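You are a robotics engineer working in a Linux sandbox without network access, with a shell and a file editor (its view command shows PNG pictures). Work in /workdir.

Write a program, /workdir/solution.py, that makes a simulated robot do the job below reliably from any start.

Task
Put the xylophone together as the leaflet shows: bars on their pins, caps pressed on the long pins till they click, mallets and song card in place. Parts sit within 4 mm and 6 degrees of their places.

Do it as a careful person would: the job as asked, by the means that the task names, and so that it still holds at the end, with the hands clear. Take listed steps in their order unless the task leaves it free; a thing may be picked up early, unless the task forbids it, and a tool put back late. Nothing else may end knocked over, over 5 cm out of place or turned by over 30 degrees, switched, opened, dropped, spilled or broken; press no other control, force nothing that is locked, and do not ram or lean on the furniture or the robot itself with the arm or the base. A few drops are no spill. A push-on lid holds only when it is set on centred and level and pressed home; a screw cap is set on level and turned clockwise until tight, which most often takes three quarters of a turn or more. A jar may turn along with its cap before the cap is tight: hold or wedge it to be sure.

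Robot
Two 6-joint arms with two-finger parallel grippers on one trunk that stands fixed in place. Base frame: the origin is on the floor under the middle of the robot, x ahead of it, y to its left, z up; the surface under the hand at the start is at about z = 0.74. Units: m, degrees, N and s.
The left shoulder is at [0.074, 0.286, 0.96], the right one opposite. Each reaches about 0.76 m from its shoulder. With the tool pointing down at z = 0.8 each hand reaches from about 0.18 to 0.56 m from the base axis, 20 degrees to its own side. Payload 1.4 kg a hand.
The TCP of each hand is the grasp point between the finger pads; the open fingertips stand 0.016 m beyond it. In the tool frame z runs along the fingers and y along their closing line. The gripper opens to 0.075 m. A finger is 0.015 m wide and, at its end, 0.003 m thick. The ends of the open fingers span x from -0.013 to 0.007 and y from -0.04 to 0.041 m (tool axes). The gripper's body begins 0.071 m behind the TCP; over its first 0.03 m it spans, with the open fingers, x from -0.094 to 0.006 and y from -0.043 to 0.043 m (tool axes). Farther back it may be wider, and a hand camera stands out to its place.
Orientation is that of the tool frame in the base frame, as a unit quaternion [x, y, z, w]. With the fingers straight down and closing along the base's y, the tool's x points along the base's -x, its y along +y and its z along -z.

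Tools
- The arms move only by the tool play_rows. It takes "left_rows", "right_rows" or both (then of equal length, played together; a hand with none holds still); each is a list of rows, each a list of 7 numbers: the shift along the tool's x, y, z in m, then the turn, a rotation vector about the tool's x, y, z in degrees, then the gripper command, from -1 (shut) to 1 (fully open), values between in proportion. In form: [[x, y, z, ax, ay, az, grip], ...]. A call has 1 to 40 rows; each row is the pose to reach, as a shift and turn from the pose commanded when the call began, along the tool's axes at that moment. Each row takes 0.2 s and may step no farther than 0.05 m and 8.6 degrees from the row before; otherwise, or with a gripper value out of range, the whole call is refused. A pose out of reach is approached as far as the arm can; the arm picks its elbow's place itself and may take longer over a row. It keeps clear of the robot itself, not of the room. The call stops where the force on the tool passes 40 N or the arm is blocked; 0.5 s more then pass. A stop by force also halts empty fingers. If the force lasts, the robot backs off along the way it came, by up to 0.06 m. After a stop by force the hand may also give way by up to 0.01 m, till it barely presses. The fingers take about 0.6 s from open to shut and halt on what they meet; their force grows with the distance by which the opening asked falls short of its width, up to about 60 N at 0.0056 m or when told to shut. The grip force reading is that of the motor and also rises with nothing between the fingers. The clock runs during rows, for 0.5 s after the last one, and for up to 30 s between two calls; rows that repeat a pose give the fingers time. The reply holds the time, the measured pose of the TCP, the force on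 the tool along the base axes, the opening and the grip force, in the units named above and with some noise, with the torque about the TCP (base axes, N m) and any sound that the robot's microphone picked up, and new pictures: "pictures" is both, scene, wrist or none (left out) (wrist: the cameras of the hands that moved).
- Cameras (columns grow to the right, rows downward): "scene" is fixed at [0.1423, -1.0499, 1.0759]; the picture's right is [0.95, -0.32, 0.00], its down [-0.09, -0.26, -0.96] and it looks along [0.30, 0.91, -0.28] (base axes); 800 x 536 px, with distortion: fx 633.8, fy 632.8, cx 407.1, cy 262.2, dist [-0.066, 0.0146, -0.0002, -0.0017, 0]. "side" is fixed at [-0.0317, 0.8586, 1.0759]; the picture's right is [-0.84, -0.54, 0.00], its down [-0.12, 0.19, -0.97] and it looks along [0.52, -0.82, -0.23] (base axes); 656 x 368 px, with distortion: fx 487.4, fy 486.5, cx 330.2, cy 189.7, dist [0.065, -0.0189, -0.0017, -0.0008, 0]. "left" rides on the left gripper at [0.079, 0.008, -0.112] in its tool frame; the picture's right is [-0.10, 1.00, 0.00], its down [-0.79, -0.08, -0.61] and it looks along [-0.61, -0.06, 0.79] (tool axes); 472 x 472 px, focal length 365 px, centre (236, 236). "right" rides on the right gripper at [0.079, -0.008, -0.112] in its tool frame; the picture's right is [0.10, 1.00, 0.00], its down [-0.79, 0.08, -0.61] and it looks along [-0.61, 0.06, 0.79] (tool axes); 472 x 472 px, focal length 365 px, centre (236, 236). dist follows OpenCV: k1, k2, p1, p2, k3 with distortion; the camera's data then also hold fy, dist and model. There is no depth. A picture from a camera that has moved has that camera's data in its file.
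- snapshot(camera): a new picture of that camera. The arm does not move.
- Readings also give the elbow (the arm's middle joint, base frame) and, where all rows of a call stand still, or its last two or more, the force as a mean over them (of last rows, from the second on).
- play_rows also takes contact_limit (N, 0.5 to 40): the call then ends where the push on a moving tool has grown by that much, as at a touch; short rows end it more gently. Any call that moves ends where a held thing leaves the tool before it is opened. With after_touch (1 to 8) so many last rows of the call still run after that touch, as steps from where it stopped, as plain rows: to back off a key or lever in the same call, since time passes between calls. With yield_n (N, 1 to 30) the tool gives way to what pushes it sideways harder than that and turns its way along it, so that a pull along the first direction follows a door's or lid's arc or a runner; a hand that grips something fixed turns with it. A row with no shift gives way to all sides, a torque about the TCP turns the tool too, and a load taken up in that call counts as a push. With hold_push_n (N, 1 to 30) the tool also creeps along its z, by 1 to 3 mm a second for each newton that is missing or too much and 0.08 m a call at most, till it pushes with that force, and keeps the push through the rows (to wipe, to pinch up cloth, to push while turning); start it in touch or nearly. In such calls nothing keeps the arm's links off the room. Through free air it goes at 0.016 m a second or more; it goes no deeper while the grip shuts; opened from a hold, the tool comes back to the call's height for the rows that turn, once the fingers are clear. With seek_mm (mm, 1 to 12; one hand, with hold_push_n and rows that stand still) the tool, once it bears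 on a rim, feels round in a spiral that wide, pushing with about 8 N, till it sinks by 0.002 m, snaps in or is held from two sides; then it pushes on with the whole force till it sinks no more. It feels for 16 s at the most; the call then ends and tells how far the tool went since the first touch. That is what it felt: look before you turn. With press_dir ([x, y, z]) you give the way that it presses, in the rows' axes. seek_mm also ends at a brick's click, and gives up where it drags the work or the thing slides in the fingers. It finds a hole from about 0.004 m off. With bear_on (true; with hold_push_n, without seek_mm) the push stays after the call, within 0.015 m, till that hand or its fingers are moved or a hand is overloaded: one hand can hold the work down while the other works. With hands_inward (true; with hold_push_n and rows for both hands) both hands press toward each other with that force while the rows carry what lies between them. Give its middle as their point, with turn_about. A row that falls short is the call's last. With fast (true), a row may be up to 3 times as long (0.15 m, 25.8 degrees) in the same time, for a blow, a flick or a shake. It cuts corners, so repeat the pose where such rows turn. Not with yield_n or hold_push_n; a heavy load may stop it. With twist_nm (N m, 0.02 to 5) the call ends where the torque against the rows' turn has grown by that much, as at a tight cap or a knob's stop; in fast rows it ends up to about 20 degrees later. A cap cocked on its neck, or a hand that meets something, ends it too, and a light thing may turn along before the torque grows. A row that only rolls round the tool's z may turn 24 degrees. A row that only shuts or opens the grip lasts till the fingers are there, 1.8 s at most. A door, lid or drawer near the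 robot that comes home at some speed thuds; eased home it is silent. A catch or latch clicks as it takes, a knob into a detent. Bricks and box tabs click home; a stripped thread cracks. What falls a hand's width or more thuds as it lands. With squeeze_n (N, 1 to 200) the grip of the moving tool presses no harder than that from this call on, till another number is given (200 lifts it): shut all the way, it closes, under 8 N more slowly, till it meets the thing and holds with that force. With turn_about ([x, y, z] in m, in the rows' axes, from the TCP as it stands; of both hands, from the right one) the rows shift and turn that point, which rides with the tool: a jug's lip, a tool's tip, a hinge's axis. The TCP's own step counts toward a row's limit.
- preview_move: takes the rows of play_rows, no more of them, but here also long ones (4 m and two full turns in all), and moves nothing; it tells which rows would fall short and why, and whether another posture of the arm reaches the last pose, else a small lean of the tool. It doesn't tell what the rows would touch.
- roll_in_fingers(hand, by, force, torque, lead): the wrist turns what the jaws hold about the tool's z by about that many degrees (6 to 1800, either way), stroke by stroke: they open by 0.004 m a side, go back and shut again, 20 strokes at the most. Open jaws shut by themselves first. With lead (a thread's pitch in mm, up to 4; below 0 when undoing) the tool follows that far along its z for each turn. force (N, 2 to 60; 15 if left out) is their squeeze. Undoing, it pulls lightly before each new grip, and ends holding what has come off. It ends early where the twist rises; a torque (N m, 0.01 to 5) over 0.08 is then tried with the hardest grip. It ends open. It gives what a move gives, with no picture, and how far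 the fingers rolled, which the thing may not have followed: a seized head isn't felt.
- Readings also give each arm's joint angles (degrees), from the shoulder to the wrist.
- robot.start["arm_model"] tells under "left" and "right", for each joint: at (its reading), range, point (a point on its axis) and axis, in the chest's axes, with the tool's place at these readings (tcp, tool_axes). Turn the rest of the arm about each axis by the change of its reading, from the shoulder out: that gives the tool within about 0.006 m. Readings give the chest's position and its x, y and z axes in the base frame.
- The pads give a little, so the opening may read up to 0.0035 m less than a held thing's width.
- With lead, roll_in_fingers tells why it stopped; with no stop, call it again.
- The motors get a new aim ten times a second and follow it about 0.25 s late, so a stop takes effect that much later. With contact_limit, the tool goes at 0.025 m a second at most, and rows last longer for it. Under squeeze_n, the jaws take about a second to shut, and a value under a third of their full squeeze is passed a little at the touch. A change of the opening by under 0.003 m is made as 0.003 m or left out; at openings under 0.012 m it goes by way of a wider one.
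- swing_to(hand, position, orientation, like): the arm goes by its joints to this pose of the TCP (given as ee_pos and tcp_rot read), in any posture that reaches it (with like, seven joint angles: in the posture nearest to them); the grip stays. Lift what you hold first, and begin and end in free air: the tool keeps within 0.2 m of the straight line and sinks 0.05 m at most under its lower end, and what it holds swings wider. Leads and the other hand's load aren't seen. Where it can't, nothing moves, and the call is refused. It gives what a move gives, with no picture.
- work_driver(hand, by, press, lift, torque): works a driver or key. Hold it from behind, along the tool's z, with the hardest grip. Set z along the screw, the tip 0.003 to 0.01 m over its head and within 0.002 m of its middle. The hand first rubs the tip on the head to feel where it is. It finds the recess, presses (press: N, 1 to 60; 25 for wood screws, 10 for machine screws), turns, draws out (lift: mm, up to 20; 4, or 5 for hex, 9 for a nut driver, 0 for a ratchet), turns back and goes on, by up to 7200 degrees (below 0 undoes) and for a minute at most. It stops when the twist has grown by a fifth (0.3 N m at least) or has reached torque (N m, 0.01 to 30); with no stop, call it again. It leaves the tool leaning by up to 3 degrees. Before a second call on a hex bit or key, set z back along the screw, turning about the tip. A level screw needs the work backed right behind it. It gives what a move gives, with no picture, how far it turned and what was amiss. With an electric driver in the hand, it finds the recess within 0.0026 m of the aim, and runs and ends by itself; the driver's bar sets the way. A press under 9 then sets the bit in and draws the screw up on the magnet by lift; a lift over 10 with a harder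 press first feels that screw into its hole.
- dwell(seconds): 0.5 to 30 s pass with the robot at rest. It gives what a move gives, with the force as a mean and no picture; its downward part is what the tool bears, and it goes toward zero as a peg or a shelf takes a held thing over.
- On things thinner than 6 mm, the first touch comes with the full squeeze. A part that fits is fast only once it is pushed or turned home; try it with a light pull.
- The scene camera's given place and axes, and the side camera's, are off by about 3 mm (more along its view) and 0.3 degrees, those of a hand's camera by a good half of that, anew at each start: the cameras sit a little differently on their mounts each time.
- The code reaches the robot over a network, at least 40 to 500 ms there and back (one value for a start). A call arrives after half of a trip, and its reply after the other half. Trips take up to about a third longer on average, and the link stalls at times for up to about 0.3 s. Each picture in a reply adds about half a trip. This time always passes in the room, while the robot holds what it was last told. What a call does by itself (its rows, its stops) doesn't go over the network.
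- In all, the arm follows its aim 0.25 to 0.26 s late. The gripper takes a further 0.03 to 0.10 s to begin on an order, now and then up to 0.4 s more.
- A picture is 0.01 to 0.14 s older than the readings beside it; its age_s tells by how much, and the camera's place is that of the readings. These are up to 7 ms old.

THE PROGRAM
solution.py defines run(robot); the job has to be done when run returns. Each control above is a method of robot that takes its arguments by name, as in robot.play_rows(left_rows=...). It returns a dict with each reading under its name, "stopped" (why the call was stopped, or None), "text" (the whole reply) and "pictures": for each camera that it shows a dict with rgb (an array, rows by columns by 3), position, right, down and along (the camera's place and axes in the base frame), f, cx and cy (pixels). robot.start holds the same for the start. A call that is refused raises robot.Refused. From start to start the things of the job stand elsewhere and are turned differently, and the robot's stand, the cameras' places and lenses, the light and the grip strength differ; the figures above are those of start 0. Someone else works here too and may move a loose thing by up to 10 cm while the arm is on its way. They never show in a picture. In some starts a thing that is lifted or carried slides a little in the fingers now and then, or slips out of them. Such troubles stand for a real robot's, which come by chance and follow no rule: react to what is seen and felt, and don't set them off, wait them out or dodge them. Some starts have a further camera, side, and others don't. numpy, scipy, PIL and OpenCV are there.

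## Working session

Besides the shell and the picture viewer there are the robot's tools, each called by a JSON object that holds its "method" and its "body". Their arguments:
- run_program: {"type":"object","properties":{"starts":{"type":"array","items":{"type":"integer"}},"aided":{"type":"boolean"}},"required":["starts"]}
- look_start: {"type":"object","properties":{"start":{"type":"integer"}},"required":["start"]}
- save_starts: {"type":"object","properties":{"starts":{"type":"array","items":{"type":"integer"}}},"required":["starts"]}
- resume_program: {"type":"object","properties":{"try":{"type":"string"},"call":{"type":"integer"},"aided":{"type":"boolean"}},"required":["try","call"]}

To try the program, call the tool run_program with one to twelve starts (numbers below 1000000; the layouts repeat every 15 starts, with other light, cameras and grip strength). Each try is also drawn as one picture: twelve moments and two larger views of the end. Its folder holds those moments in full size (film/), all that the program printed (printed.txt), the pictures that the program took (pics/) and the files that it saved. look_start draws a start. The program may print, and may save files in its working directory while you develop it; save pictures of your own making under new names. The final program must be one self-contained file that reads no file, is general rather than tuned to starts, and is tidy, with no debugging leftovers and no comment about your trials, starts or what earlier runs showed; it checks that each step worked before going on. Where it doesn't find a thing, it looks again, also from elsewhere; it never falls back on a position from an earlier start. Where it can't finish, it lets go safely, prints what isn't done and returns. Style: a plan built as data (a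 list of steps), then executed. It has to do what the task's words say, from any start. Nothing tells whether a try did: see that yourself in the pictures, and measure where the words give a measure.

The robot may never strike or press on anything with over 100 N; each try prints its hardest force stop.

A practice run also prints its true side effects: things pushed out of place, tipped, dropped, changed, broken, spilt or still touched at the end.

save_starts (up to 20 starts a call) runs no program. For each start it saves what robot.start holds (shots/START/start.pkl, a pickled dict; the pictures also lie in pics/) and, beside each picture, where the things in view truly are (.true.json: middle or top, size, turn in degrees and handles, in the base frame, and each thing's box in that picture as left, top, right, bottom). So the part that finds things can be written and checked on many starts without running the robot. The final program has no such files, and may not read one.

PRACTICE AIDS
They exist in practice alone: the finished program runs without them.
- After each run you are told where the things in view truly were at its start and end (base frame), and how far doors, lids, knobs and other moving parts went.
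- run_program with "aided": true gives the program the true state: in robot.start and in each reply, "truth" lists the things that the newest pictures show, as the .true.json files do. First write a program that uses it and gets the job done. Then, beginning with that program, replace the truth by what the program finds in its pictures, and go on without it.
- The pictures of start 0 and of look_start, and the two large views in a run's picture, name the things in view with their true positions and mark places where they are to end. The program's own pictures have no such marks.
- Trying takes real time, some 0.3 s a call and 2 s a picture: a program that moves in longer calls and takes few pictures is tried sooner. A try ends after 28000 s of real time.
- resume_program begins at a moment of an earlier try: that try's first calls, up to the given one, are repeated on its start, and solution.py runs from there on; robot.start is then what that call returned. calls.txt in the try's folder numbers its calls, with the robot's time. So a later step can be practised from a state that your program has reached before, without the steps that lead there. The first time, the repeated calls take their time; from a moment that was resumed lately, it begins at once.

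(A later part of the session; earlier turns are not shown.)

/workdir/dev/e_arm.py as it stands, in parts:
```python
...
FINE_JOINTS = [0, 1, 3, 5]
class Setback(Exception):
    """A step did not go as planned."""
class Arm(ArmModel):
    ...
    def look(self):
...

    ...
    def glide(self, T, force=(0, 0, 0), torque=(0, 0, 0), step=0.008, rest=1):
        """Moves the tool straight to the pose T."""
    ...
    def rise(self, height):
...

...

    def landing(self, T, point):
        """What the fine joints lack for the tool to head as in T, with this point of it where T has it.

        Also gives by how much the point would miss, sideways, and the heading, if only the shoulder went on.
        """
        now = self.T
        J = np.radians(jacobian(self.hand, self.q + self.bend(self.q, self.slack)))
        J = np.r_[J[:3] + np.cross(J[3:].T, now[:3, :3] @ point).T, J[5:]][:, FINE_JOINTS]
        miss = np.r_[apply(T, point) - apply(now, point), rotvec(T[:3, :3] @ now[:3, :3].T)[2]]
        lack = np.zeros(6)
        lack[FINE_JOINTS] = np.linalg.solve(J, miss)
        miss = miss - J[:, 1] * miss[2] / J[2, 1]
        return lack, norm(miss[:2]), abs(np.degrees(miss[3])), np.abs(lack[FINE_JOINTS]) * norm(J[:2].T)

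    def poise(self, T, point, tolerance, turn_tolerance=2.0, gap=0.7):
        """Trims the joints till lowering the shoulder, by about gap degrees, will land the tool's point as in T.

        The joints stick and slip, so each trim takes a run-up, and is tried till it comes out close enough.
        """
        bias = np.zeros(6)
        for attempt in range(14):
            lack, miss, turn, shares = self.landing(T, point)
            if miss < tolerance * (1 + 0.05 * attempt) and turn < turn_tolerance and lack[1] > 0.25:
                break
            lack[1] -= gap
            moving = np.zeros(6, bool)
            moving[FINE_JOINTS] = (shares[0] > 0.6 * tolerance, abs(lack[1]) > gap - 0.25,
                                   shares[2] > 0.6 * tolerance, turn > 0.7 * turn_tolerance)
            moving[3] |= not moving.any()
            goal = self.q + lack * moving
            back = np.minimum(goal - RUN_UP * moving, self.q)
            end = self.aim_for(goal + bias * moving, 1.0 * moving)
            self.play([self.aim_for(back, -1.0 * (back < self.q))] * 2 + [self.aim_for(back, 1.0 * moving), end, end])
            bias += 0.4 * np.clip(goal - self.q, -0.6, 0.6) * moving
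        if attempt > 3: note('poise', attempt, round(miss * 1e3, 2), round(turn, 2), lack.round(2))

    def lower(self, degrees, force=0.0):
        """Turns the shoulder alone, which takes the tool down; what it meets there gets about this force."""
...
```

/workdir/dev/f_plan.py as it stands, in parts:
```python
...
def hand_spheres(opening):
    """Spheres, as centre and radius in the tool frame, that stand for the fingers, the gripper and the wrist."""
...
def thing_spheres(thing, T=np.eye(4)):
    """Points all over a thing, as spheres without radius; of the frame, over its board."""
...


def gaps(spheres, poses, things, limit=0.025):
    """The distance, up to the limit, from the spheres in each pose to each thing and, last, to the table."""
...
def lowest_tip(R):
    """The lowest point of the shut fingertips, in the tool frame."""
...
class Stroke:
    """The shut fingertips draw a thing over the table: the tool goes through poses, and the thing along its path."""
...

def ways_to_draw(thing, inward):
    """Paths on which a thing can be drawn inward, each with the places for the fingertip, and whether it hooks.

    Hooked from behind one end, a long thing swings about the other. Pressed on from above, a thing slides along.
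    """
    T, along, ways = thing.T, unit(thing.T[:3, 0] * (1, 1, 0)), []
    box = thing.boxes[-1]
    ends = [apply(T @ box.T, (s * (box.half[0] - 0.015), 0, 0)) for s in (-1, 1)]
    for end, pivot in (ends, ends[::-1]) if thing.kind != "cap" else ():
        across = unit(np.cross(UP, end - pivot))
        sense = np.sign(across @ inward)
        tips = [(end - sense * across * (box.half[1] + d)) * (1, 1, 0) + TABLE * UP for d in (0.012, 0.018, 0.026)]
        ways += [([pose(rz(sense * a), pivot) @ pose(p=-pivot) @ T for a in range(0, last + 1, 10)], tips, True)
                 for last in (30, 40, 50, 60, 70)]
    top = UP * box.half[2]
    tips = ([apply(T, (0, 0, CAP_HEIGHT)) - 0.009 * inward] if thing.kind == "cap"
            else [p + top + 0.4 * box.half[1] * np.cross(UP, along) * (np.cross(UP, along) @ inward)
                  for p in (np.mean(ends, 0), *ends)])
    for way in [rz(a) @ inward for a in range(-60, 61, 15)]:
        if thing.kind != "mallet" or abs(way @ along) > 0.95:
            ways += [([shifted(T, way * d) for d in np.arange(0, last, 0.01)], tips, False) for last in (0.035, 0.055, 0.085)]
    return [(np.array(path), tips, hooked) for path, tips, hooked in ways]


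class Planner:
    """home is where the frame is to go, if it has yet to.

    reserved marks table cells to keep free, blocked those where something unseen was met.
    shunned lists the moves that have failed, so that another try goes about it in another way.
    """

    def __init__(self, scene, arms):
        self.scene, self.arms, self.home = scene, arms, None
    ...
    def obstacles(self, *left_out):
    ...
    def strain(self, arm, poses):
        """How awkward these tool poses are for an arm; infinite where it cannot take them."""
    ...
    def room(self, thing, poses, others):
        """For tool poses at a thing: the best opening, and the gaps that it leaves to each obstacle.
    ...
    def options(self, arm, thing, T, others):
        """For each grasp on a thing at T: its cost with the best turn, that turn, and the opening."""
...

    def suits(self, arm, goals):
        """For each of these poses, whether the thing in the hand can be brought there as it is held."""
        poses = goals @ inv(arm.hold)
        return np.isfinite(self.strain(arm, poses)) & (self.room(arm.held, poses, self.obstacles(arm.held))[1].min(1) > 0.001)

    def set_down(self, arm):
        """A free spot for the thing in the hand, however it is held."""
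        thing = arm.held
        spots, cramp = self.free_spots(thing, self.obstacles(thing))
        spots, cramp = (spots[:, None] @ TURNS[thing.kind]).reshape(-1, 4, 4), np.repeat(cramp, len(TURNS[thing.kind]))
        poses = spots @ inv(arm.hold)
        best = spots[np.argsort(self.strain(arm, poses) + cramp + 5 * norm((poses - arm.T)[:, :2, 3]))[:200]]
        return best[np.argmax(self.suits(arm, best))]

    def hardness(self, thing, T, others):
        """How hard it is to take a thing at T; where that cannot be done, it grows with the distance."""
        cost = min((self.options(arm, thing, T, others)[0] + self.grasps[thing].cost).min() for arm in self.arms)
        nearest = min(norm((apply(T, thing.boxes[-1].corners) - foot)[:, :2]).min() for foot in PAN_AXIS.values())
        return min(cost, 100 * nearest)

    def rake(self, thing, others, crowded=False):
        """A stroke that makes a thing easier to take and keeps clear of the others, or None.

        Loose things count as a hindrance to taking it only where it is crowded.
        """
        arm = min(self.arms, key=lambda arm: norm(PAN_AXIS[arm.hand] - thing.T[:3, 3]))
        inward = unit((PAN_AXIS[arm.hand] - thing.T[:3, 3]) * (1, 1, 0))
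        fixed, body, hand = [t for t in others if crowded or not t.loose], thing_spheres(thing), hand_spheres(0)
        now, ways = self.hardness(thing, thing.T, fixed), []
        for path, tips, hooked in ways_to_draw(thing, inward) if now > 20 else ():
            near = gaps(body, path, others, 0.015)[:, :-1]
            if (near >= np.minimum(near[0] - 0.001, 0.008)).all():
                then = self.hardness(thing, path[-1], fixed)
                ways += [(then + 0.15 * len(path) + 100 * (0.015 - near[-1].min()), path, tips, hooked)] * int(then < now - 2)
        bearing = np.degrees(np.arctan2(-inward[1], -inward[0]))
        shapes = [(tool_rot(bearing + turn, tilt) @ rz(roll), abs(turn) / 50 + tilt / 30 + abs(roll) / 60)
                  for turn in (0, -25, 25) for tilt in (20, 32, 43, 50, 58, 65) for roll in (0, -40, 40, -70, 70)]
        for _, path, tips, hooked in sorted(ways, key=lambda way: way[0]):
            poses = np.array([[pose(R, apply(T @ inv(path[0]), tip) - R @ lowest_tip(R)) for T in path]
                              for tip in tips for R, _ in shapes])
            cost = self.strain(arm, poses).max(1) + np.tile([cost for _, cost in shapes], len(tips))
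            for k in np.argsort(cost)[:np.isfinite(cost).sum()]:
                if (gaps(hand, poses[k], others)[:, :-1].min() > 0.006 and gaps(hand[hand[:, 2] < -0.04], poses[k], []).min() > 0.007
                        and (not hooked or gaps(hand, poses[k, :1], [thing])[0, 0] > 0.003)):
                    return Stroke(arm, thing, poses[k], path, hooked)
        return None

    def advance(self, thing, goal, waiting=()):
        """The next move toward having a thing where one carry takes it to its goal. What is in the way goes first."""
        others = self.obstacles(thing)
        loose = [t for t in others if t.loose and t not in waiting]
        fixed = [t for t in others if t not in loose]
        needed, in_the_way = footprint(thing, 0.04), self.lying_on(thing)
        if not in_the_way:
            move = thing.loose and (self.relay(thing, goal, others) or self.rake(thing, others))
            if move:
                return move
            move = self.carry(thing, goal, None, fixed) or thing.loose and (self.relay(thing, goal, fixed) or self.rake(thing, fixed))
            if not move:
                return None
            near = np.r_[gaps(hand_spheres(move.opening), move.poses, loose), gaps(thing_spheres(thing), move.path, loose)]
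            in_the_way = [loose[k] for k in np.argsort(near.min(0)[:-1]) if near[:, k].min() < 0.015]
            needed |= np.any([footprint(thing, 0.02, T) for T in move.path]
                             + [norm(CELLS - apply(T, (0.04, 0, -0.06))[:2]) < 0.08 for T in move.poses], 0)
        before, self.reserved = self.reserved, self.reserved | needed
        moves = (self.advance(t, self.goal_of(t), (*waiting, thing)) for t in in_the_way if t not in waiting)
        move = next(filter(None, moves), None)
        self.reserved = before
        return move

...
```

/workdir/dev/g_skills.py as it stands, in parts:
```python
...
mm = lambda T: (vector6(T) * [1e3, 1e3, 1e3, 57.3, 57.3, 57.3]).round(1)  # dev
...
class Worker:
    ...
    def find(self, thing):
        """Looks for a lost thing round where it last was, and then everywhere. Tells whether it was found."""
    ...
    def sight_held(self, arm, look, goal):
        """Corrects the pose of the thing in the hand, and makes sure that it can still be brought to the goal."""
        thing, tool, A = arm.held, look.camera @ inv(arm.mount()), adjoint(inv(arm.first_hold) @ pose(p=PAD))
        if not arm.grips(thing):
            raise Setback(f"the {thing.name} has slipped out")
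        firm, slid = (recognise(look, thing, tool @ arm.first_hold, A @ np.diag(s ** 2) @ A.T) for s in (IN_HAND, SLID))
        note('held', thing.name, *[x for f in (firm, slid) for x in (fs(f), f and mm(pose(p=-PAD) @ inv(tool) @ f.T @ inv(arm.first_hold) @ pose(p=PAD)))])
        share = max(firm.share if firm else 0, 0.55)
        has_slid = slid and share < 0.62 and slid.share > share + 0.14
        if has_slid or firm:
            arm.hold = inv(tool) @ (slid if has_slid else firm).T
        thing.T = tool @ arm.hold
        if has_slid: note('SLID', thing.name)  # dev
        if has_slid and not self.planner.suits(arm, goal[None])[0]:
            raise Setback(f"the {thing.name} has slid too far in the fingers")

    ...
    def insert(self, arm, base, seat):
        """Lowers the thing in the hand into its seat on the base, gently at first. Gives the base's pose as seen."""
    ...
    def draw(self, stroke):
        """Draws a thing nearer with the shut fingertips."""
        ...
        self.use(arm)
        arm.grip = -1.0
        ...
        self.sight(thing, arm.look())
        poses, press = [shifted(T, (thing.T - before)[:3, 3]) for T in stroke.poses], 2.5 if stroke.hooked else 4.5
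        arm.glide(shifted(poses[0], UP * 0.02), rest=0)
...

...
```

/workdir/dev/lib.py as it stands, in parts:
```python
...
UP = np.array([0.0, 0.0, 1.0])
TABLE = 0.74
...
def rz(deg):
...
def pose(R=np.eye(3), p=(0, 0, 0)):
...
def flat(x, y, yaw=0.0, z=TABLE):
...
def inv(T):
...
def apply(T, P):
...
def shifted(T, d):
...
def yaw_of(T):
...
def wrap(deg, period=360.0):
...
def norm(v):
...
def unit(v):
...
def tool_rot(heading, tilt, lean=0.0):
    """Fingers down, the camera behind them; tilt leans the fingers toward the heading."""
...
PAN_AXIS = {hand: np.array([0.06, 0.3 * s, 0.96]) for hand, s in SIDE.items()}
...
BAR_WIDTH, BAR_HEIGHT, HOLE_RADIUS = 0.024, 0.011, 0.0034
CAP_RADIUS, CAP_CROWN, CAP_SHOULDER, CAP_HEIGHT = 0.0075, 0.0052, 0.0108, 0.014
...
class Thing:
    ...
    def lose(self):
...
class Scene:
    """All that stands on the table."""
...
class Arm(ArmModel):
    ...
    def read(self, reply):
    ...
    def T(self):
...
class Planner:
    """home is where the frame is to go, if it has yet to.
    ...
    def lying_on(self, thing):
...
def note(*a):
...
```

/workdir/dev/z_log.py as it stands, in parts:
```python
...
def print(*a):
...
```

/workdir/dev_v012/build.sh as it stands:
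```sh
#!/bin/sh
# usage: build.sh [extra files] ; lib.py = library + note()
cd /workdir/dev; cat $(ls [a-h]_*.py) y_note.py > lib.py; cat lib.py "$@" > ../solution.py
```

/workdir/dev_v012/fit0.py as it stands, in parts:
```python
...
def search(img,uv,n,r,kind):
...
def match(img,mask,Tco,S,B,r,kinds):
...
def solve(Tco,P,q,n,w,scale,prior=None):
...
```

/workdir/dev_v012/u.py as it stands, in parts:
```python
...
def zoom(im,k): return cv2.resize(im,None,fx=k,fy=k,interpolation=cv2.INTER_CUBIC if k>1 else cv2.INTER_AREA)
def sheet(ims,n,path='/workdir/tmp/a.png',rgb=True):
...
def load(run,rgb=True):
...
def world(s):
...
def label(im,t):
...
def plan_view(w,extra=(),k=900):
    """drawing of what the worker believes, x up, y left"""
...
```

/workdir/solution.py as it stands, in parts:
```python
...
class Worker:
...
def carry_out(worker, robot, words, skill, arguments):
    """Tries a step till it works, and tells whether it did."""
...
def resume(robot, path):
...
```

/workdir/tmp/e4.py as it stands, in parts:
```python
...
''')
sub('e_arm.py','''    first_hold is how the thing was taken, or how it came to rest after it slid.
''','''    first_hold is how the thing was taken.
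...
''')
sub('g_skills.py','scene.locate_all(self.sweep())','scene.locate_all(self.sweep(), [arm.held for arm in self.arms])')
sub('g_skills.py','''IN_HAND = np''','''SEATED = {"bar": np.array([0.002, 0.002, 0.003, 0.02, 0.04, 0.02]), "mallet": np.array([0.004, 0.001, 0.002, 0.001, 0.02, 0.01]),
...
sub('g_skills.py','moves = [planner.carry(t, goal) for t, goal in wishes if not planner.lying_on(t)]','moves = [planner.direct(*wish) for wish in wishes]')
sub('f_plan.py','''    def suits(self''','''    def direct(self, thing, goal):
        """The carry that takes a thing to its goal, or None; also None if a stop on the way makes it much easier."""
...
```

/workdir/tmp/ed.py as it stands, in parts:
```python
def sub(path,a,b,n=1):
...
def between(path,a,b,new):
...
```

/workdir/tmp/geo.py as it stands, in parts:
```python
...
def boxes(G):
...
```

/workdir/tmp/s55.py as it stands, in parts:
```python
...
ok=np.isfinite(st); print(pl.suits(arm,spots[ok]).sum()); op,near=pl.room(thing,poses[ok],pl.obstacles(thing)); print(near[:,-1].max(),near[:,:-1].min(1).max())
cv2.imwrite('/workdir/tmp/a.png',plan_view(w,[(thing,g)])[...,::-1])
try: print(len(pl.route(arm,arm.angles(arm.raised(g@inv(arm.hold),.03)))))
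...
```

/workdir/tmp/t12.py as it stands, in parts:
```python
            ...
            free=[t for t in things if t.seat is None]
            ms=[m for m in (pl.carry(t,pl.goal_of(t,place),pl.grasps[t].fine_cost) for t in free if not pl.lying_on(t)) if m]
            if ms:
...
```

```bash
cd /workdir; cat > tmp/e5.py <<'EOF'
import sys; sys.path.insert(0,'/workdir/tmp')
from ed import *
between('f_plan.py','    def suits(self','    def set_down','''    def leeway(self, arm, goals):
        """For each of these poses of the thing in the hand, the hand's gap to other things; -1 if it cannot get there."""
        poses = goals @ inv(arm.hold)
        near = self.room(arm.held, poses, self.obstacles(arm.held))[1][:, :-1].min(1)
        return np.where(np.isfinite(self.strain(arm, poses)), near, -1)

''')
sub('f_plan.py','return best[np.argmax(self.suits(arm, best))]','return best[np.argmax(np.minimum(self.leeway(arm, best), 0.008))]')
sub('g_skills.py','not self.planner.suits(arm, goal[None])[0]','self.planner.leeway(arm, goal[None])[0] < 0.001')
EOF
python tmp/e5.py; cd dev; ./build.sh z_log.py; cd ..; sed -i 's/pl.carry(t,pl.goal_of(t,place),pl.grasps\[t\].fine_cost) for t in free if not pl.lying_on(t)/pl.direct(t,pl.goal_of(t,place)) for t in free/' tmp/t12.py; sed -i "s/log.append(f\"{'HOOK' if m.hooked else 'PRESS'}({t.name} n/log.append(f\"{'HOOK' if m.hooked else 'PRESS'}({t.name} {t.T[:2,3].round(2)} {yaw_of(t.T):.0f} n/" tmp/t12.py; export OMP_NUM_THREADS=1 OPENBLAS_NUM_THREADS=1; (python tmp/t12.py 0 2 4 6 8 10 12 14 > tmp/o1.txt 2>&1 & python tmp/t12.py 1 3 5 7 9 11 13 > tmp/o2.txt 2>&1; wait); cat tmp/o1.txt tmp/o2.txt | sort -n | python -c "
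import sys,re
for l in sys.stdin: print(l.split()[0],l.split()[1],len(re.findall('relay',l)),'relays',' '.join(re.findall(r'(?:HOOK|PRESS)\(.*?\)|STUCK \w+ \w+|LOOP|RETOW|Error.*',l)))"
```

```text
0 [19s] 6 relays 
1 [13s] 3 relays PRESS(cap 2 [ 0.74 -0.39] 0 n9 tilt58 r)
2 [21s] 5 relays HOOK(red bar [0.7  0.48] 107 n6 tilt50 l)
3 [16s] 6 relays HOOK(purple bar [0.67 0.54] 125 n7 tilt50 l)
4 [16s] 3 relays RETOW
5 [20s] 3 relays HOOK(blue bar [ 0.65 -0.24] 87 n5 tilt43 r)
6 [19s] 5 relays HOOK(blue bar [ 0.66 -0.19] 115 n4 tilt43 r)
7 [21s] 7 relays PRESS(teal bar [0.64 0.64] 164 n9 tilt50 l)
8 [16s] 6 relays 
9 [19s] 8 relays PRESS(teal bar [0.75 0.58] 104 n9 tilt65 l) HOOK(teal bar [0.67 0.55] 104 n7 tilt50 l) PRESS(cap 8 [ 0.76 -0.08] -0 n9 tilt65 r)
10 [16s] 5 relays HOOK(red bar [0.65 0.65] 165 n5 tilt50 l)
11 [25s] 6 relays HOOK(yellow bar [0.59 0.2 ] 85 n5 tilt32 l) HOOK(orange bar [ 0.74 -0.34] 104 n7 tilt50 r)
12 [24s] 7 relays HOOK(mallet 1 [ 0.65 -0.25] -91 n7 tilt43 r)
13 [19s] 5 relays 
14 [16s] 7 relays PRESS(cap 8 [ 0.76 -0.16] -0 n9 tilt65 r)
```

```bash
cd /workdir; cat > tmp/v2.py <<'EOF'
import sys; sys.path.insert(0,'/workdir/dev')
from u import *; import lib; from lib import *
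ims=[]
for s in (3,7,9):
    sc,arms=world(s); w=type('W',(),{'scene':sc})
    ims.append(label(plan_view(w,k=1000)[:470,:480],s))
sheet(ims,3)
EOF
python tmp/v2.py; grep -h -A6 STROKE runs/012_start5[24]/notes.txt | grep -E "STROKE|down|end|found" | cut -c1-130 | tr -s ' ' | head -40
```

```text
284 STROKE teal bar left press [0.6392 0.6426 0.74 ] 164 -> [0.5622 0.621 0.74 ] 164
291 down [ 0.7 0.8 0.6 -0.2 0. -0.2] [-0.0004 0.0007 -0.0009]
299 end [-0.0046 -0.0061 -0.0108]
306 found teal bar [0.6386 0.6424 0.74 ] 164 [209, 169]
306 STROKE teal bar left press [0.6386 0.6424 0.74 ] 164 -> [0.5616 0.6209 0.74 ] 164
311 down [ 1. -1.3 0.4 0.1 0.2 0. ] [ 0.0004 -0.0012 -0.001 ]
319 end [-0.0054 -0.0051 -0.011 ]
327 found teal bar [0.6395 0.6427 0.74 ] 164 [199, 162]
327 STROKE teal bar left press [0.6395 0.6427 0.74 ] 164 -> [0.5625 0.6212 0.74 ] 164
332 down [ 0.4 -1.3 0.6 0.3 0. 0. ] [ 0.0008 -0.001 -0.0007]
340 end [-0.0053 -0.0051 -0.0107]
347 found teal bar [0.6388 0.6428 0.74 ] 164 [208, 168]
347 STROKE teal bar left press [0.6388 0.6428 0.74 ] 164 -> [0.5618 0.6212 0.74 ] 164
352 down [ 0.6 -1.2 0.3 0.3 0.3 -0.1] [ 0.0005 -0.0012 -0.0006]
360 end [-0.0048 -0.0055 -0.0107]
368 found teal bar [0.639 0.643 0.74 ] 164 [223, 181]
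368 STROKE teal bar left press [0.639 0.643 0.74 ] 164 -> [0.562 0.6215 0.74 ] 164
373 down [-0.2 -0.3 1.4 -0.1 -0.2 0. ] [ 0.0011 0.0004 -0.0008]
381 end [-0.0055 -0.0042 -0.0108]
388 found teal bar [0.6391 0.6423 0.74 ] 164 [210, 168]
388 STROKE teal bar left press [0.6391 0.6423 0.74 ] 164 -> [0.5621 0.6208 0.74 ] 164
393 down [-0.3 -0.8 1.2 0.2 0.1 -0.1] [ 0.0014 -0.0001 -0.0005]
401 end [-0.0059 -0.0037 -0.011 ]
408 found teal bar [0.6394 0.6422 0.74 ] 164 [210, 166]
408 STROKE teal bar left press [0.6394 0.6422 0.74 ] 164 -> [0.5623 0.6208 0.74 ] 164
413 down [ 0.1 -0.8 -0.4 0.2 0.6 0.2] [ 0.0001 -0.0009 0.0001]
423 found teal bar [0.6402 0.6426 0.74 ] 164 [186, 149]
423 STROKE teal bar left press [0.6402 0.6426 0.74 ] 164 -> [0.5631 0.6211 0.74 ] 164
429 down [ 1. -1. -0.4 0.3 0.3 0. ] [-0.0011 -0.0008 -0.0007]
437 end [-0.0059 -0.0054 -0.011 ]
444 found teal bar [0.6281 0.6384 0.7401] 165 [208, 169]
444 STROKE teal bar left press [0.6281 0.6384 0.7401] 165 -> [0.5511 0.6167 0.7401] 165
449 down [ 0.8 -1. -0. -0.1 0.3 0.2] [-0. -0.0011 -0.0005]
457 end [-0.0026 -0.0013 -0.0006]
464 found teal bar [0.56 0.6207 0.74 ] 167 [199, 159]
278 STROKE teal bar left press [0.7467 0.5801 0.74 ] 104 -> [0.6726 0.5499 0.74 ] 104
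284 down [-0.3 3.7 0. -0.1 0. -0.1] [-0.0019 0.0009 -0.003 ]
292 end [-0.0059 -0.0011 -0.0133]
299 found teal bar [0.7478 0.5807 0.7401] 105 [164, 132]
299 STROKE teal bar left press [0.7478 0.5807 0.7401] 105 -> [0.6737 0.5504 0.7401] 105
```

View /workdir/tmp/a.png

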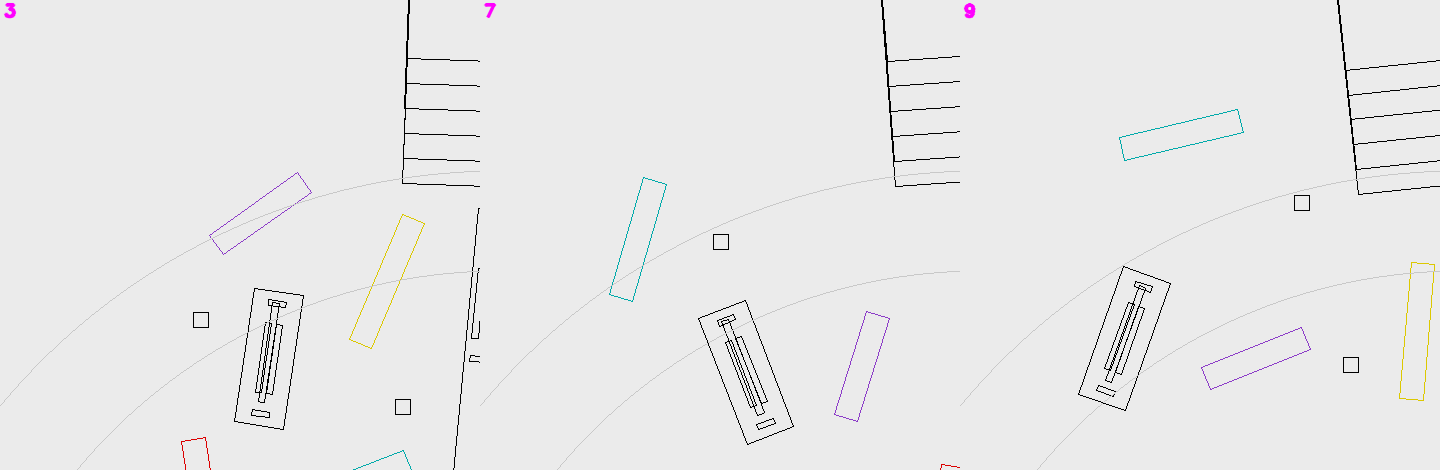

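```bash
cd /workdir; python - <<'EOF'
import sys; sys.path.insert(0,'/workdir/dev')
from u import *; from lib import *
import re
sc=Scene(); by={t.name:t for t in sc.things}
for f in sorted(glob.glob('runs/01[0-2]_*/notes.txt')):
    L=open(f).read().split('\n')
    for i,l in enumerate(L):
        m=re.match(r'(\d+) STROKE (.*) (left|right) hook \[(.*?)\] (\S+) -> \[(.*?)\] (\S+)',l)
        if not m: continue
        fo=next(x for x in L[i:] if ' found '+m[2] in x or 'SETBACK' in x); n=re.search(r'\[(.*?)\] (\S+)',fo)
        if not n: continue
        V=lambda p,y:flat(*np.array(p.split(),float)[:2],float(y)); A,B,C=V(m[4],m[5]),V(m[6],m[7]),V(n[1],n[2]); t=by[m[2]]
        if t.kind=='bar' and abs(wrap(yaw_of(C)-yaw_of(A)))>90: C=C@pose(rz(180))
        box=t.boxes[-1]; ends=[apply(box.T,(s*(box.half[0]-.015),0,0)) for s in(-1,1)]; e=max(ends,key=lambda e:norm(apply(A,e)-apply(B,e)))
        dn=next(x for x in L[i:] if ' down ' in x); en=next(x for x in L[i:] if ' end ' in x)
        print(f[5:16],m[2],'plan',round(wrap(yaw_of(B)-yaw_of(A))),'got',round(wrap(yaw_of(C)-yaw_of(A))),'end off (bar axes)',((apply(C,e)-apply(B,e))@B[:3,:3]*1e3*np.sign(e[0]-box.T[0,3]))[:2].round(),'z',dn.split()[-1],en.split()[-1])
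EOF
```

```text
012_start47 red bar plan -50 got -17 end off (bar axes) [19. 16.] z -0.0008] -0.0023]
012_start47 red bar plan -40 got -33 end off (bar axes) [3. 8.] z 0.0011] 0.0002]
012_start48 purple bar plan -60 got -19 end off (bar axes) [20. 21.] z -0.0002] -0.0011]
012_start50 blue bar plan -40 got -18 end off (bar axes) [ 9. 12.] z 0.0007] 0.0004]
012_start51 blue bar plan 30 got 14 end off (bar axes) [ 8. -9.] z ] -0.0008]
012_start55 red bar plan 40 got 27 end off (bar axes) [  1. -21.] z -0.0002] -0.0004]
012_start56 yellow bar plan 40 got 31 end off (bar axes) [ 5. -4.] z -0.0014] -0.0008]
012_start56 orange bar plan 60 got 42 end off (bar axes) [ 18. -12.] z -0.0041] -0.0046]
```

```bash
cd /workdir; cat > tmp/e6.py <<'EOF'
import sys; sys.path.insert(0,'/workdir/tmp')
from ed import *
between('f_plan.py','def ways_to_draw','class Planner','''def ways_to_draw(thing, inward):
    """Paths on which a thing can be drawn nearer, each with the tracks that a fingertip may take, and whether it hooks.

    Hooked from behind one end, a long thing swings partly round. Pressed on a hole or a rim, a thing slides along.
    """
    T, box, ways = thing.T, thing.boxes[-1], []
    ends = [apply(T @ box.T, (s * (box.half[0] - 0.015), 0, 0)) for s in (-1, 1)]
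    for end, pivot in (ends, ends[::-1]) if thing.kind != "cap" else ():
        across = unit(np.cross(UP, end - pivot))
        sense = np.sign(across @ inward)
        tips = [(end - sense * across * (box.half[1] + d)) * (1, 1, 0) + TABLE * UP for d in (0.012, 0.018, 0.026)]
        for angles in (sense * np.arange(0, last + 1, 10) for last in (30, 40, 50, 60, 70)):
            path = [pose(rz(0.55 * a), pivot + rz(a) @ (end - pivot)) @ shifted(T, -end) for a in angles]
            ways.append((path, [[pivot + rz(a) @ (tip - pivot) for a in angles] for tip in tips], True))
    for way in [rz(a) @ inward for a in range(-105, 106, 15)] if thing.kind != "mallet" else ():
        tips = ([apply(T, CAP_HEIGHT * UP) - 0.009 * inward] * int(way @ inward > 0.45) if thing.kind == "cap"
                else [apply(T, (x * box.half[0], 0, BAR_HEIGHT)) - 0.001 * way for x in (-0.56, 0.56)])
        for steps in (np.outer(np.arange(0, last, 0.01), way) for last in (0.035, 0.055, 0.085, 0.125)):
            ways += [([shifted(T, step) for step in steps], [tip + steps for tip in tips], False)] * bool(tips)
    return [(np.array(path), np.array(tracks), hooked) for path, tracks, hooked in ways]


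''')
between('f_plan.py','    def hardness','    def advance','''    def hardness(self, thing, T, others):
        """How hard it is to take a thing at T; where that cannot be done, it grows with the way still to go."""
        cost = min((self.options(arm, thing, T, others)[0] + self.grasps[thing].cost).min() for arm in self.arms)
        ways = (np.array(list(PAN_AXIS.values()))[:, None] - apply(T, thing.boxes[-1].corners)).reshape(-1, 3) * (1, 1, 0)
        way = ways[np.argmin(norm(ways))]
        ahead = np.array([shifted(T, d * unit(way)) for d in (0.025, 0.05, 0.075)])
        barred = gaps(thing_spheres(thing), ahead, [t for t in others if not t.loose])[:, :-1].min(1) < 0.008
        return min(cost, 100 * norm(way) + 4 * barred.sum())

    def rake(self, thing, others, crowded=False):
        """A stroke that makes a thing easier to take and keeps clear of the others, or None.

        Loose things count as a hindrance to taking it only where it is crowded.
        """
        arm = min(self.arms, key=lambda arm: norm(PAN_AXIS[arm.hand] - thing.T[:3, 3]))
        inward = unit((PAN_AXIS[arm.hand] - thing.T[:3, 3]) * (1, 1, 0))
        fixed, body, hand = [t for t in others if crowded or not t.loose], thing_spheres(thing), hand_spheres(0)
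        now, ways = self.hardness(thing, thing.T, fixed), []
        for path, tracks, hooked in ways_to_draw(thing, inward) if now > 20 else ():
            near = gaps(body, path, others, 0.015)[:, :-1]
            if (near >= np.minimum(near[0] - 0.001, 0.008)).all():
                then = self.hardness(thing, path[-1], fixed)
                ways += [(then + 0.15 * len(path) + 100 * (0.015 - near[-1].min()), path, tracks, hooked)] * int(then < now - 2)
        bearing = np.degrees(np.arctan2(-inward[1], -inward[0]))
        for _, path, tracks, hooked in sorted(ways, key=lambda way: way[0]):
            shapes = [(tool_rot(bearing + turn, tilt) @ rz(roll), abs(turn) / 50 + tilt / 30 + abs(roll) / 60)
                      for turn in (0, -25, 25) for tilt in (20, 32, 43, 50, 58, 65) for roll in (0, -40, 40, -70, 70)
                      if roll or hooked or thing.kind == "cap"]
            poses = np.array([[pose(R, point - R @ lowest_tip(R)) for point in track] for track in tracks for R, _ in shapes])
            cost = self.strain(arm, poses).max(1) + np.tile([cost for _, cost in shapes], len(tracks))
            for k in np.argsort(cost)[:np.isfinite(cost).sum()]:
                if (gaps(hand, poses[k], others)[:, :-1].min() > 0.006 and gaps(hand[hand[:, 2] < -0.04], poses[k], []).min() > 0.007
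                        and (not hooked or gaps(hand, poses[k, :1], [thing])[0, 0] > 0.003)):
                    return Stroke(arm, thing, poses[k], path, hooked)
        return None

''')
between('g_skills.py','        poses, press = [shifted','    def tow','''        poses, press = thing.T @ inv(before) @ stroke.poses, 2.5 if stroke.hooked else 4.0
        arm.glide(shifted(poses[0], UP * 0.02), rest=0)
        arm.glide(shifted(poses[0], UP * 0.006), step=0.004)
        if not stroke.hooked:
            tip = lowest_tip(poses[0, :3, :3])
            arm.poise(poses[0], tip, 0.001, 8.0, 0.55)
            arm.lower(arm.landing(poses[0], tip)[0][1], press)
        else:
            arm.glide(poses[0], (0, 0, -press), step=0.002)
        note('down', mm(inv(poses[0]) @ arm.T), (apply(arm.T, lowest_tip(poses[0, :3, :3])) - apply(poses[0], lowest_tip(poses[0, :3, :3]))) * 1e3); arm.look()  # dev
        thing.T = stroke.path[-1]
        thing.lose()
        for last, T in zip(poses, poses[1:]):
            arm.glide(T, press * (0.7 * unit((T - last)[:3, 3]) - UP), step=0.005, rest=0)
            note('drag', (apply(arm.T, lowest_tip(T[:3, :3])) - apply(T, lowest_tip(T[:3, :3]))) * 1e3)
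            if (arm.T - T)[2, 3] < -0.008:
                break
        arm.rise(0.05)
        if self.find(thing) and np.abs(apply(thing.T, thing.boxes[-1].corners).max(0) - apply(before, thing.boxes[-1].corners).max(0)).max() < 0.005:
            raise Setback(f"the {thing.name} did not come along")

''')
sub('e_arm.py','''    def landing(self, T, point):
        """What the fine joints lack for the tool to head as in T, with this point of it where T has it.
''','''    def landing(self, T, point, turn_tolerance=0.0):
        """What the fine joints lack for the tool to head about as in T, with this point of it where T has it.
''')
sub('e_arm.py','''        lack[FINE_JOINTS] = np.linalg.solve(J, miss)''','''        lack[FINE_JOINTS] = np.linalg.solve(J, miss * (1, 1, 1, abs(miss[3]) > np.radians(turn_tolerance)))''')
sub('e_arm.py','''self.landing(T, point)
            if miss''','''self.landing(T, point, 0.7 * turn_tolerance)
            if miss''')
EOF
python tmp/e6.py; cd dev; ./build.sh z_log.py; cd ..; cat > tmp/pl.sh <<'EOF'
cd /workdir; export OMP_NUM_THREADS=1 OPENBLAS_NUM_THREADS=1; (python tmp/t12.py 0 2 4 6 8 10 12 14 > tmp/o1.txt 2>&1 & python tmp/t12.py 1 3 5 7 9 11 13 > tmp/o2.txt 2>&1; wait); cat tmp/o1.txt tmp/o2.txt | sort -n | python -c "
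import sys,re
for l in sys.stdin: print(*l.split()[:2],len(re.findall('relay',l)),'relays',' '.join(re.findall(r'(?:HOOK|PRESS)\(.*?\)|STUCK \w+ \w+|LOOP|RETOW|.*Error.*',l)))"
EOF
sh tmp/pl.sh; ls runs/012_start52/state_* runs/012_start54/state_* runs/012_start48/state_* | grep -E "_(2|3)[0-9][0-9].pkl"
```

```text
0 [17s] 6 relays 
1 [14s] 3 relays PRESS(cap 2 [ 0.74 -0.39] 0 n13 tilt58 r)
2 [20s] 5 relays HOOK(red bar [0.7  0.48] 107 n6 tilt50 l)
3 [15s] 5 relays PRESS(purple bar [0.67 0.54] 125 n9 tilt50 l) PRESS(purple bar [0.68 0.46] 125 n13 tilt43 l)
4 [15s] 3 relays RETOW
5 [21s] 4 relays HOOK(blue bar [ 0.65 -0.24] 87 n4 tilt43 r)
6 [14s] 5 relays HOOK(blue bar [ 0.66 -0.19] 115 n4 tilt43 r)
7 [16s] 6 relays PRESS(teal bar [0.64 0.64] 164 n13 tilt43 l)
8 [12s] 6 relays 
9 [18s] 7 relays PRESS(teal bar [0.75 0.58] 104 n9 tilt65 l) PRESS(teal bar [0.7  0.52] 104 n13 tilt50 l) PRESS(teal bar [0.58 0.48] 104 n13 tilt20 l) PRESS(cap 8 [ 0.76 -0.08] -0 n13 tilt65 r)
10 [12s] 4 relays PRESS(red bar [0.65 0.65] 165 n13 tilt50 l)
11 [19s] 6 relays HOOK(yellow bar [0.59 0.2 ] 85 n4 tilt32 l) HOOK(orange bar [ 0.74 -0.34] 104 n8 tilt50 r)
12 [16s] 3 relays STUCK orange bar STUCK mallet 1
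13 [15s] 5 relays 
14 [12s] 6 relays PRESS(cap 8 [ 0.76 -0.16] -0 n13 tilt65 r)
runs/012_start48/state_220.pkl
runs/012_start48/state_255.pkl
runs/012_start48/state_282.pkl
runs/012_start48/state_335.pkl
runs/012_start52/state_210.pkl
runs/012_start52/state_235.pkl
runs/012_start52/state_284.pkl
runs/012_start54/state_231.pkl
runs/012_start54/state_253.pkl
runs/012_start54/state_278.pkl
```

```bash
cd /workdir/dev; cat build.sh; cat > exp9.py <<'EOF'
def run(robot):
    w = resume(robot, '012_start54/state_278')
    carry_out(w, robot, 'teal', Worker.install, ('bar', 4))
EOF
./build.sh exp9.py z_log.py; tail -n 30 ../solution.py | head -8
```

```text
#!/bin/sh
# usage: build.sh [extra files] ; lib.py = library + note()
cd /workdir/dev; cat $(ls [a-h]_*.py) y_note.py > lib.py; cat lib.py "$@" > ../solution.py
# ---- development only
import pickle, time, gzip
class Logged:
    def __init__(s, robot):
        s.robot, s.start, s.Refused, s.log = robot, robot.start, robot.Refused, LOG
        s.keep('start', {}, robot.start)
    def keep(s, name, kw, r):
        r = dict(r); r['pictures'] = {c: {k: v for k, v in p.items() if k != 'rgb'} for c, p in (r.get('pictures') or {}).items()}
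```

{"method": "resume_program", "body": {"try": "012_start54", "call": 278}}

```text
start 54: the program ran to its end; ended at 704 s after 100 calls; force stops 0; side effects: none; picture: runs/013_start54/film.png
truly, at the start (base frame, m): xylophone frame middle [0.542, 0.135, 0.769], turned -92.0 degrees; xylophone bar middle [0.313, 0.476, 0.745], turned 142.0 degrees; xylophone bar middle [0.71, -0.153, 0.745], turned -51.0 degrees; xylophone bar middle [0.543, 0.347, 0.745], turned -94.0 degrees; xylophone bar middle [0.319, 0.014, 0.745], turned 172.0 degrees; xylophone bar middle [0.737, 0.584, 0.745], turned -166.0 degrees; xylophone bar middle [0.537, -0.189, 0.745], turned 71.0 degrees; xylophone bar middle [0.514, 0.508, 0.745], turned 22.0 degrees; xylophone bar middle [0.568, -0.094, 0.745], turned -79.0 degrees; xylophone mallet middle [0.737, -0.133, 0.757], turned 22.0 degrees; xylophone mallet middle [0.504, -0.18, 0.757], turned -170.0 degrees; song card middle [0.538, 0.638, 0.781], turned -19.0 degrees; pin cap middle [0.378, 0.37, 0.747], turned -82.0 degrees; pin cap middle [0.509, 0.413, 0.747], turned -40.0 degrees; pin cap middle [0.67, 0.462, 0.747], turned 173.0 degrees; pin cap middle [0.299, 0.26, 0.747], turned 114.0 degrees
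truly, at the end (base frame, m): xylophone frame middle [0.447, 0.127, 0.769], turned -90.0 degrees; xylophone bar middle [0.461, 0.267, 0.781], turned 89.0 degrees; xylophone bar middle [0.462, 0.227, 0.781], turned 90.0 degrees; xylophone bar middle [0.461, 0.187, 0.781], turned -91.0 degrees; xylophone bar middle [0.461, 0.146, 0.781], turned 90.0 degrees; xylophone bar middle [0.46, 0.108, 0.781], turned 90.0 degrees; xylophone bar middle [0.537, -0.189, 0.745], turned 71.0 degrees; xylophone bar middle [0.514, 0.508, 0.745], turned 22.0 degrees; xylophone bar middle [0.568, -0.094, 0.745], turned -79.0 degrees; xylophone mallet middle [0.286, 0.122, 0.748], turned 90.0 degrees; xylophone mallet middle [0.504, -0.18, 0.757], turned -170.0 degrees; song card middle [0.535, 0.639, 0.781], turned -20.0 degrees; pin cap middle [0.378, 0.37, 0.747], turned -82.0 degrees; pin cap middle [0.509, 0.413, 0.747], turned -40.0 degrees; pin cap middle [0.593, 0.417, 0.747], turned 163.0 degrees; pin cap middle [0.299, 0.26, 0.747], turned 114.0 degrees
```

```bash
cd /workdir; cat runs/013_start54/notes.txt | grep -v " base \| line " | tr -s ' ' | cut -c1-120 | awk '/ drag /{sub(/^[0-9]+ drag /,""); gsub(/\.[0-9]+/,""); printf "%s",$0; next}{print}' | head -60
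```

```text
0 STROKE teal bar left press [0.7467 0.5801 0.74 ] 104 -> [0.6976 0.5169 0.74 ] 104
3 sight teal bar 139/0.97(33/37) [-0.5 -0.7 1.2 0. -0.2 0.1]
7 down [-0.5 2.1 2.7 2.5 -0.7 -0.4] [ 1.5511 1.8347 -2.156 ]
[-1 -3 -4][ 0 -6 -4][-0 -6 -4][ 0 -5 -4][-0 -6 -4][-0 -5 -4][-0 -6 -4][-0 -6 -4]23 found teal bar [0.7051 0.5144 0.7401] 95 [191, 73]
23 GRASP cap 3 left [0.6788 0.4586 0.74 ] tilt 45 cost 2.3 to [0.44 0.475 0.74 ]
25 sight cap 3 None None
25 SETBACK teal the cap 3 is not where it was
32 found cap 3 [0.6006 0.413 0.7401] 0 [85]
32 STROKE teal bar left hook [0.7051 0.5144 0.7401] 95 -> [0.6431 0.5597 0.7401] 57
34 sight teal bar 141/0.98(35/38) [-0.5 -0.2 0.2 -0. 0. -0.1]
37 down [ 1.7 1.3 -1.5 -0.7 0.5 0.2] [-1.9862 -1.9588 -0.5287]
[ 0 -1 -0][ 0 -0 -0][-0 -0 -0][-0 -0 -0][-0 0 -0][-0 2 -0][-1 3 -0]53 found teal bar [0.6092 0.5388 0.74 ] 86 [234, 129]
53 GRASP teal bar left [0.6092 0.5388 0.74 ] tilt 45 cost 10.1 to [0.39 0.55 0.74]
56 sight teal bar 140/0.97(34/38) [ 3.1 0.5 -0.1 0. 0. 0.1]
61 shut 0.0226 [-0.7 -0.6 -0.1 0.3 0.2 -0. ]
62 held teal bar 58/0.89(31/38) [-0.3 0.1 -0. -0.3 -0.2 -0.2] 59/0.91(32/38) [-0.3 -0.3 0.1 -0.6 -0.2 -0.3]
66 held teal bar 60/0.92(33/38) [-0.4 -0.1 0.1 -0.4 -0.2 -0.2] 59/0.91(32/38) [-0.6 -0.2 0.4 -0.5 -0.2 -0.1]
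68 PUT teal bar [-2. 0.5 -2.5 0. 0.6 0. ]
71 GRASP teal bar left [0.388 0.5495 0.74 ] tilt 10 cost 1.3 to [0.4661 0.1033 0.7757]
73 sight teal bar 121/0.98(34/37) [-2.1 -0.4 -0.6 -0. 0.1 -0.2]
78 shut 0.023 [ 0.2 2.3 -0.8 0.1 0.2 -0.2]
79 held teal bar 90/0.98(36/38) [-0.3 0.2 -0.3 0.1 0. 0.1] 89/0.97(35/38) [-0.3 0.2 -0.3 0.4 0. 0.1]
82 held teal bar 87/0.95(33/38) [-0.3 0.2 -0.1 0.1 -0.1 0.1] 84/0.91(30/38) [-0.4 0.1 -0.1 0.3 -0.1 0.1]
84 held teal bar 84/0.91(30/38) [-0.4 0.1 -0.1 0.2 -0.1 0.1] 86/0.93(32/38) [-0.4 0.1 -0. 0.5 -0.1 0.1]
89 poise 5 0.73 0.02 [ 0.08 0.88 0. -0.05 0. 0.08]
90 held teal bar 87/0.95(33/38) [-0.4 0.1 -0.1 0.2 -0.1 0.1] 88/0.96(34/38) [-0.4 0.1 -0.1 0.5 -0.1 0. ]
93 held teal bar 87/0.95(33/38) [-0.4 0.2 -0.1 0.2 -0.1 0.1] 86/0.93(33/38) [-0.4 0.1 -0.1 0.6 -0.1 0. ]
94 lowered [-1.6 2.1 15.1 -0. 1.1 0.1]
95 TRY teal bar (0, 0) 1.5 [ 0.4 2. 11.4 -0. 0.2 0.1]
96 TRY teal bar (0, 0) 3 [-1.7 2.1 -0.4 0.2 0.8 0. ]
100 SEATED teal bar 121/0.95(32/37) [-1.5 1.3 0.3 -0. 0.1 -0.1]
100 OFFSET teal bar [-1.2 1.2 0.1 -0.1 -0. -0.1]
```

```bash
cd /workdir; cat > tmp/v3.py <<'EOF'
import sys; sys.path.insert(0,'/workdir/dev')
from u import *
L,N=load(sys.argv[1]); S={i:p['rgb'] for i,(n,k,r,t) in enumerate(L) for c,p in r['pictures'].items() if n=='snapshot'}
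ks=[k for k in S if int(sys.argv[2])<=k<=int(sys.argv[3])]; z=float(sys.argv[4])
sheet([label(zoom(S[k],z),k) for k in ks],int(sys.argv[5]) if len(sys.argv)>5 else 4)
EOF
python tmp/v3.py 013_start54 0 26 0.72 3
```

```text
(no output)
```

View /workdir/tmp/a.png

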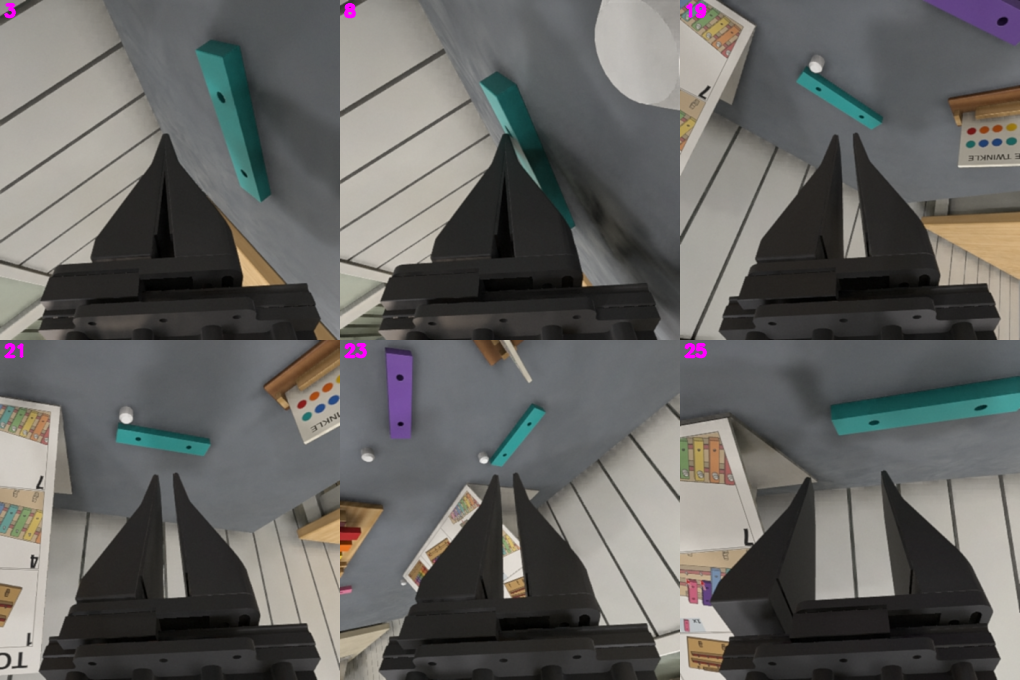

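```bash
cd /workdir; cat > tmp/v4.py <<'EOF'
import sys; sys.path.insert(0,'/workdir/dev')
from u import *; import lib; from lib import *
sc,arms=world(12); w=type('W',(),{'scene':sc}); pl=Planner(sc,arms); m=sc.mallets[0]
print(m.T.round(3),[t.name for t in pl.lying_on(m)])
arm=arms[1]; inward=unit((PAN_AXIS['right']-m.T[:3,3])*(1,1,0)); others=pl.obstacles(m); fixed=[t for t in others if not t.loose]
print(pl.hardness(m,m.T,fixed))
for path,tracks,h in ways_to_draw(m,inward):
    near=gaps(thing_spheres(m),path,others,.015)[:,:-1]; bad=~(near>=np.minimum(near[0]-.001,.008)).all(0)
    print(len(path),round(yaw_of(path[-1])),[t.name for t,b in zip(others,bad) if b],round(pl.hardness(m,path[-1],fixed),1))
cv2.imwrite('/workdir/tmp/a.png',plan_view(w,k=800)[:480,400:,::-1])
EOF
python tmp/v4.py
```

```text
[[-0.023  1.     0.003  0.647]
 [-0.995 -0.023  0.095 -0.249]
 [ 0.096 -0.001  0.995  0.76 ]
 [ 0.     0.     0.     1.   ]] []
66.35572995459104
4 -75 ['cap 1'] 67.3
5 -69 ['green bar', 'mallet rack', 'cap 1'] 65.3
6 -64 ['green bar', 'mallet rack', 'cap 1'] 2.1
7 -58 ['orange bar', 'green bar', 'mallet rack', 'cap 1'] 0.9
8 -53 ['orange bar', 'green bar', 'mallet rack', 'cap 1'] 0.5
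4 -108 ['cap 1'] 2.5
5 -113 ['green bar', 'cap 1'] 1.5
6 -119 ['green bar', 'cap 1'] 1.1
7 -124 ['green bar', 'cap 1'] 0.9
8 -130 ['green bar', 'cap 1'] 0.9
```

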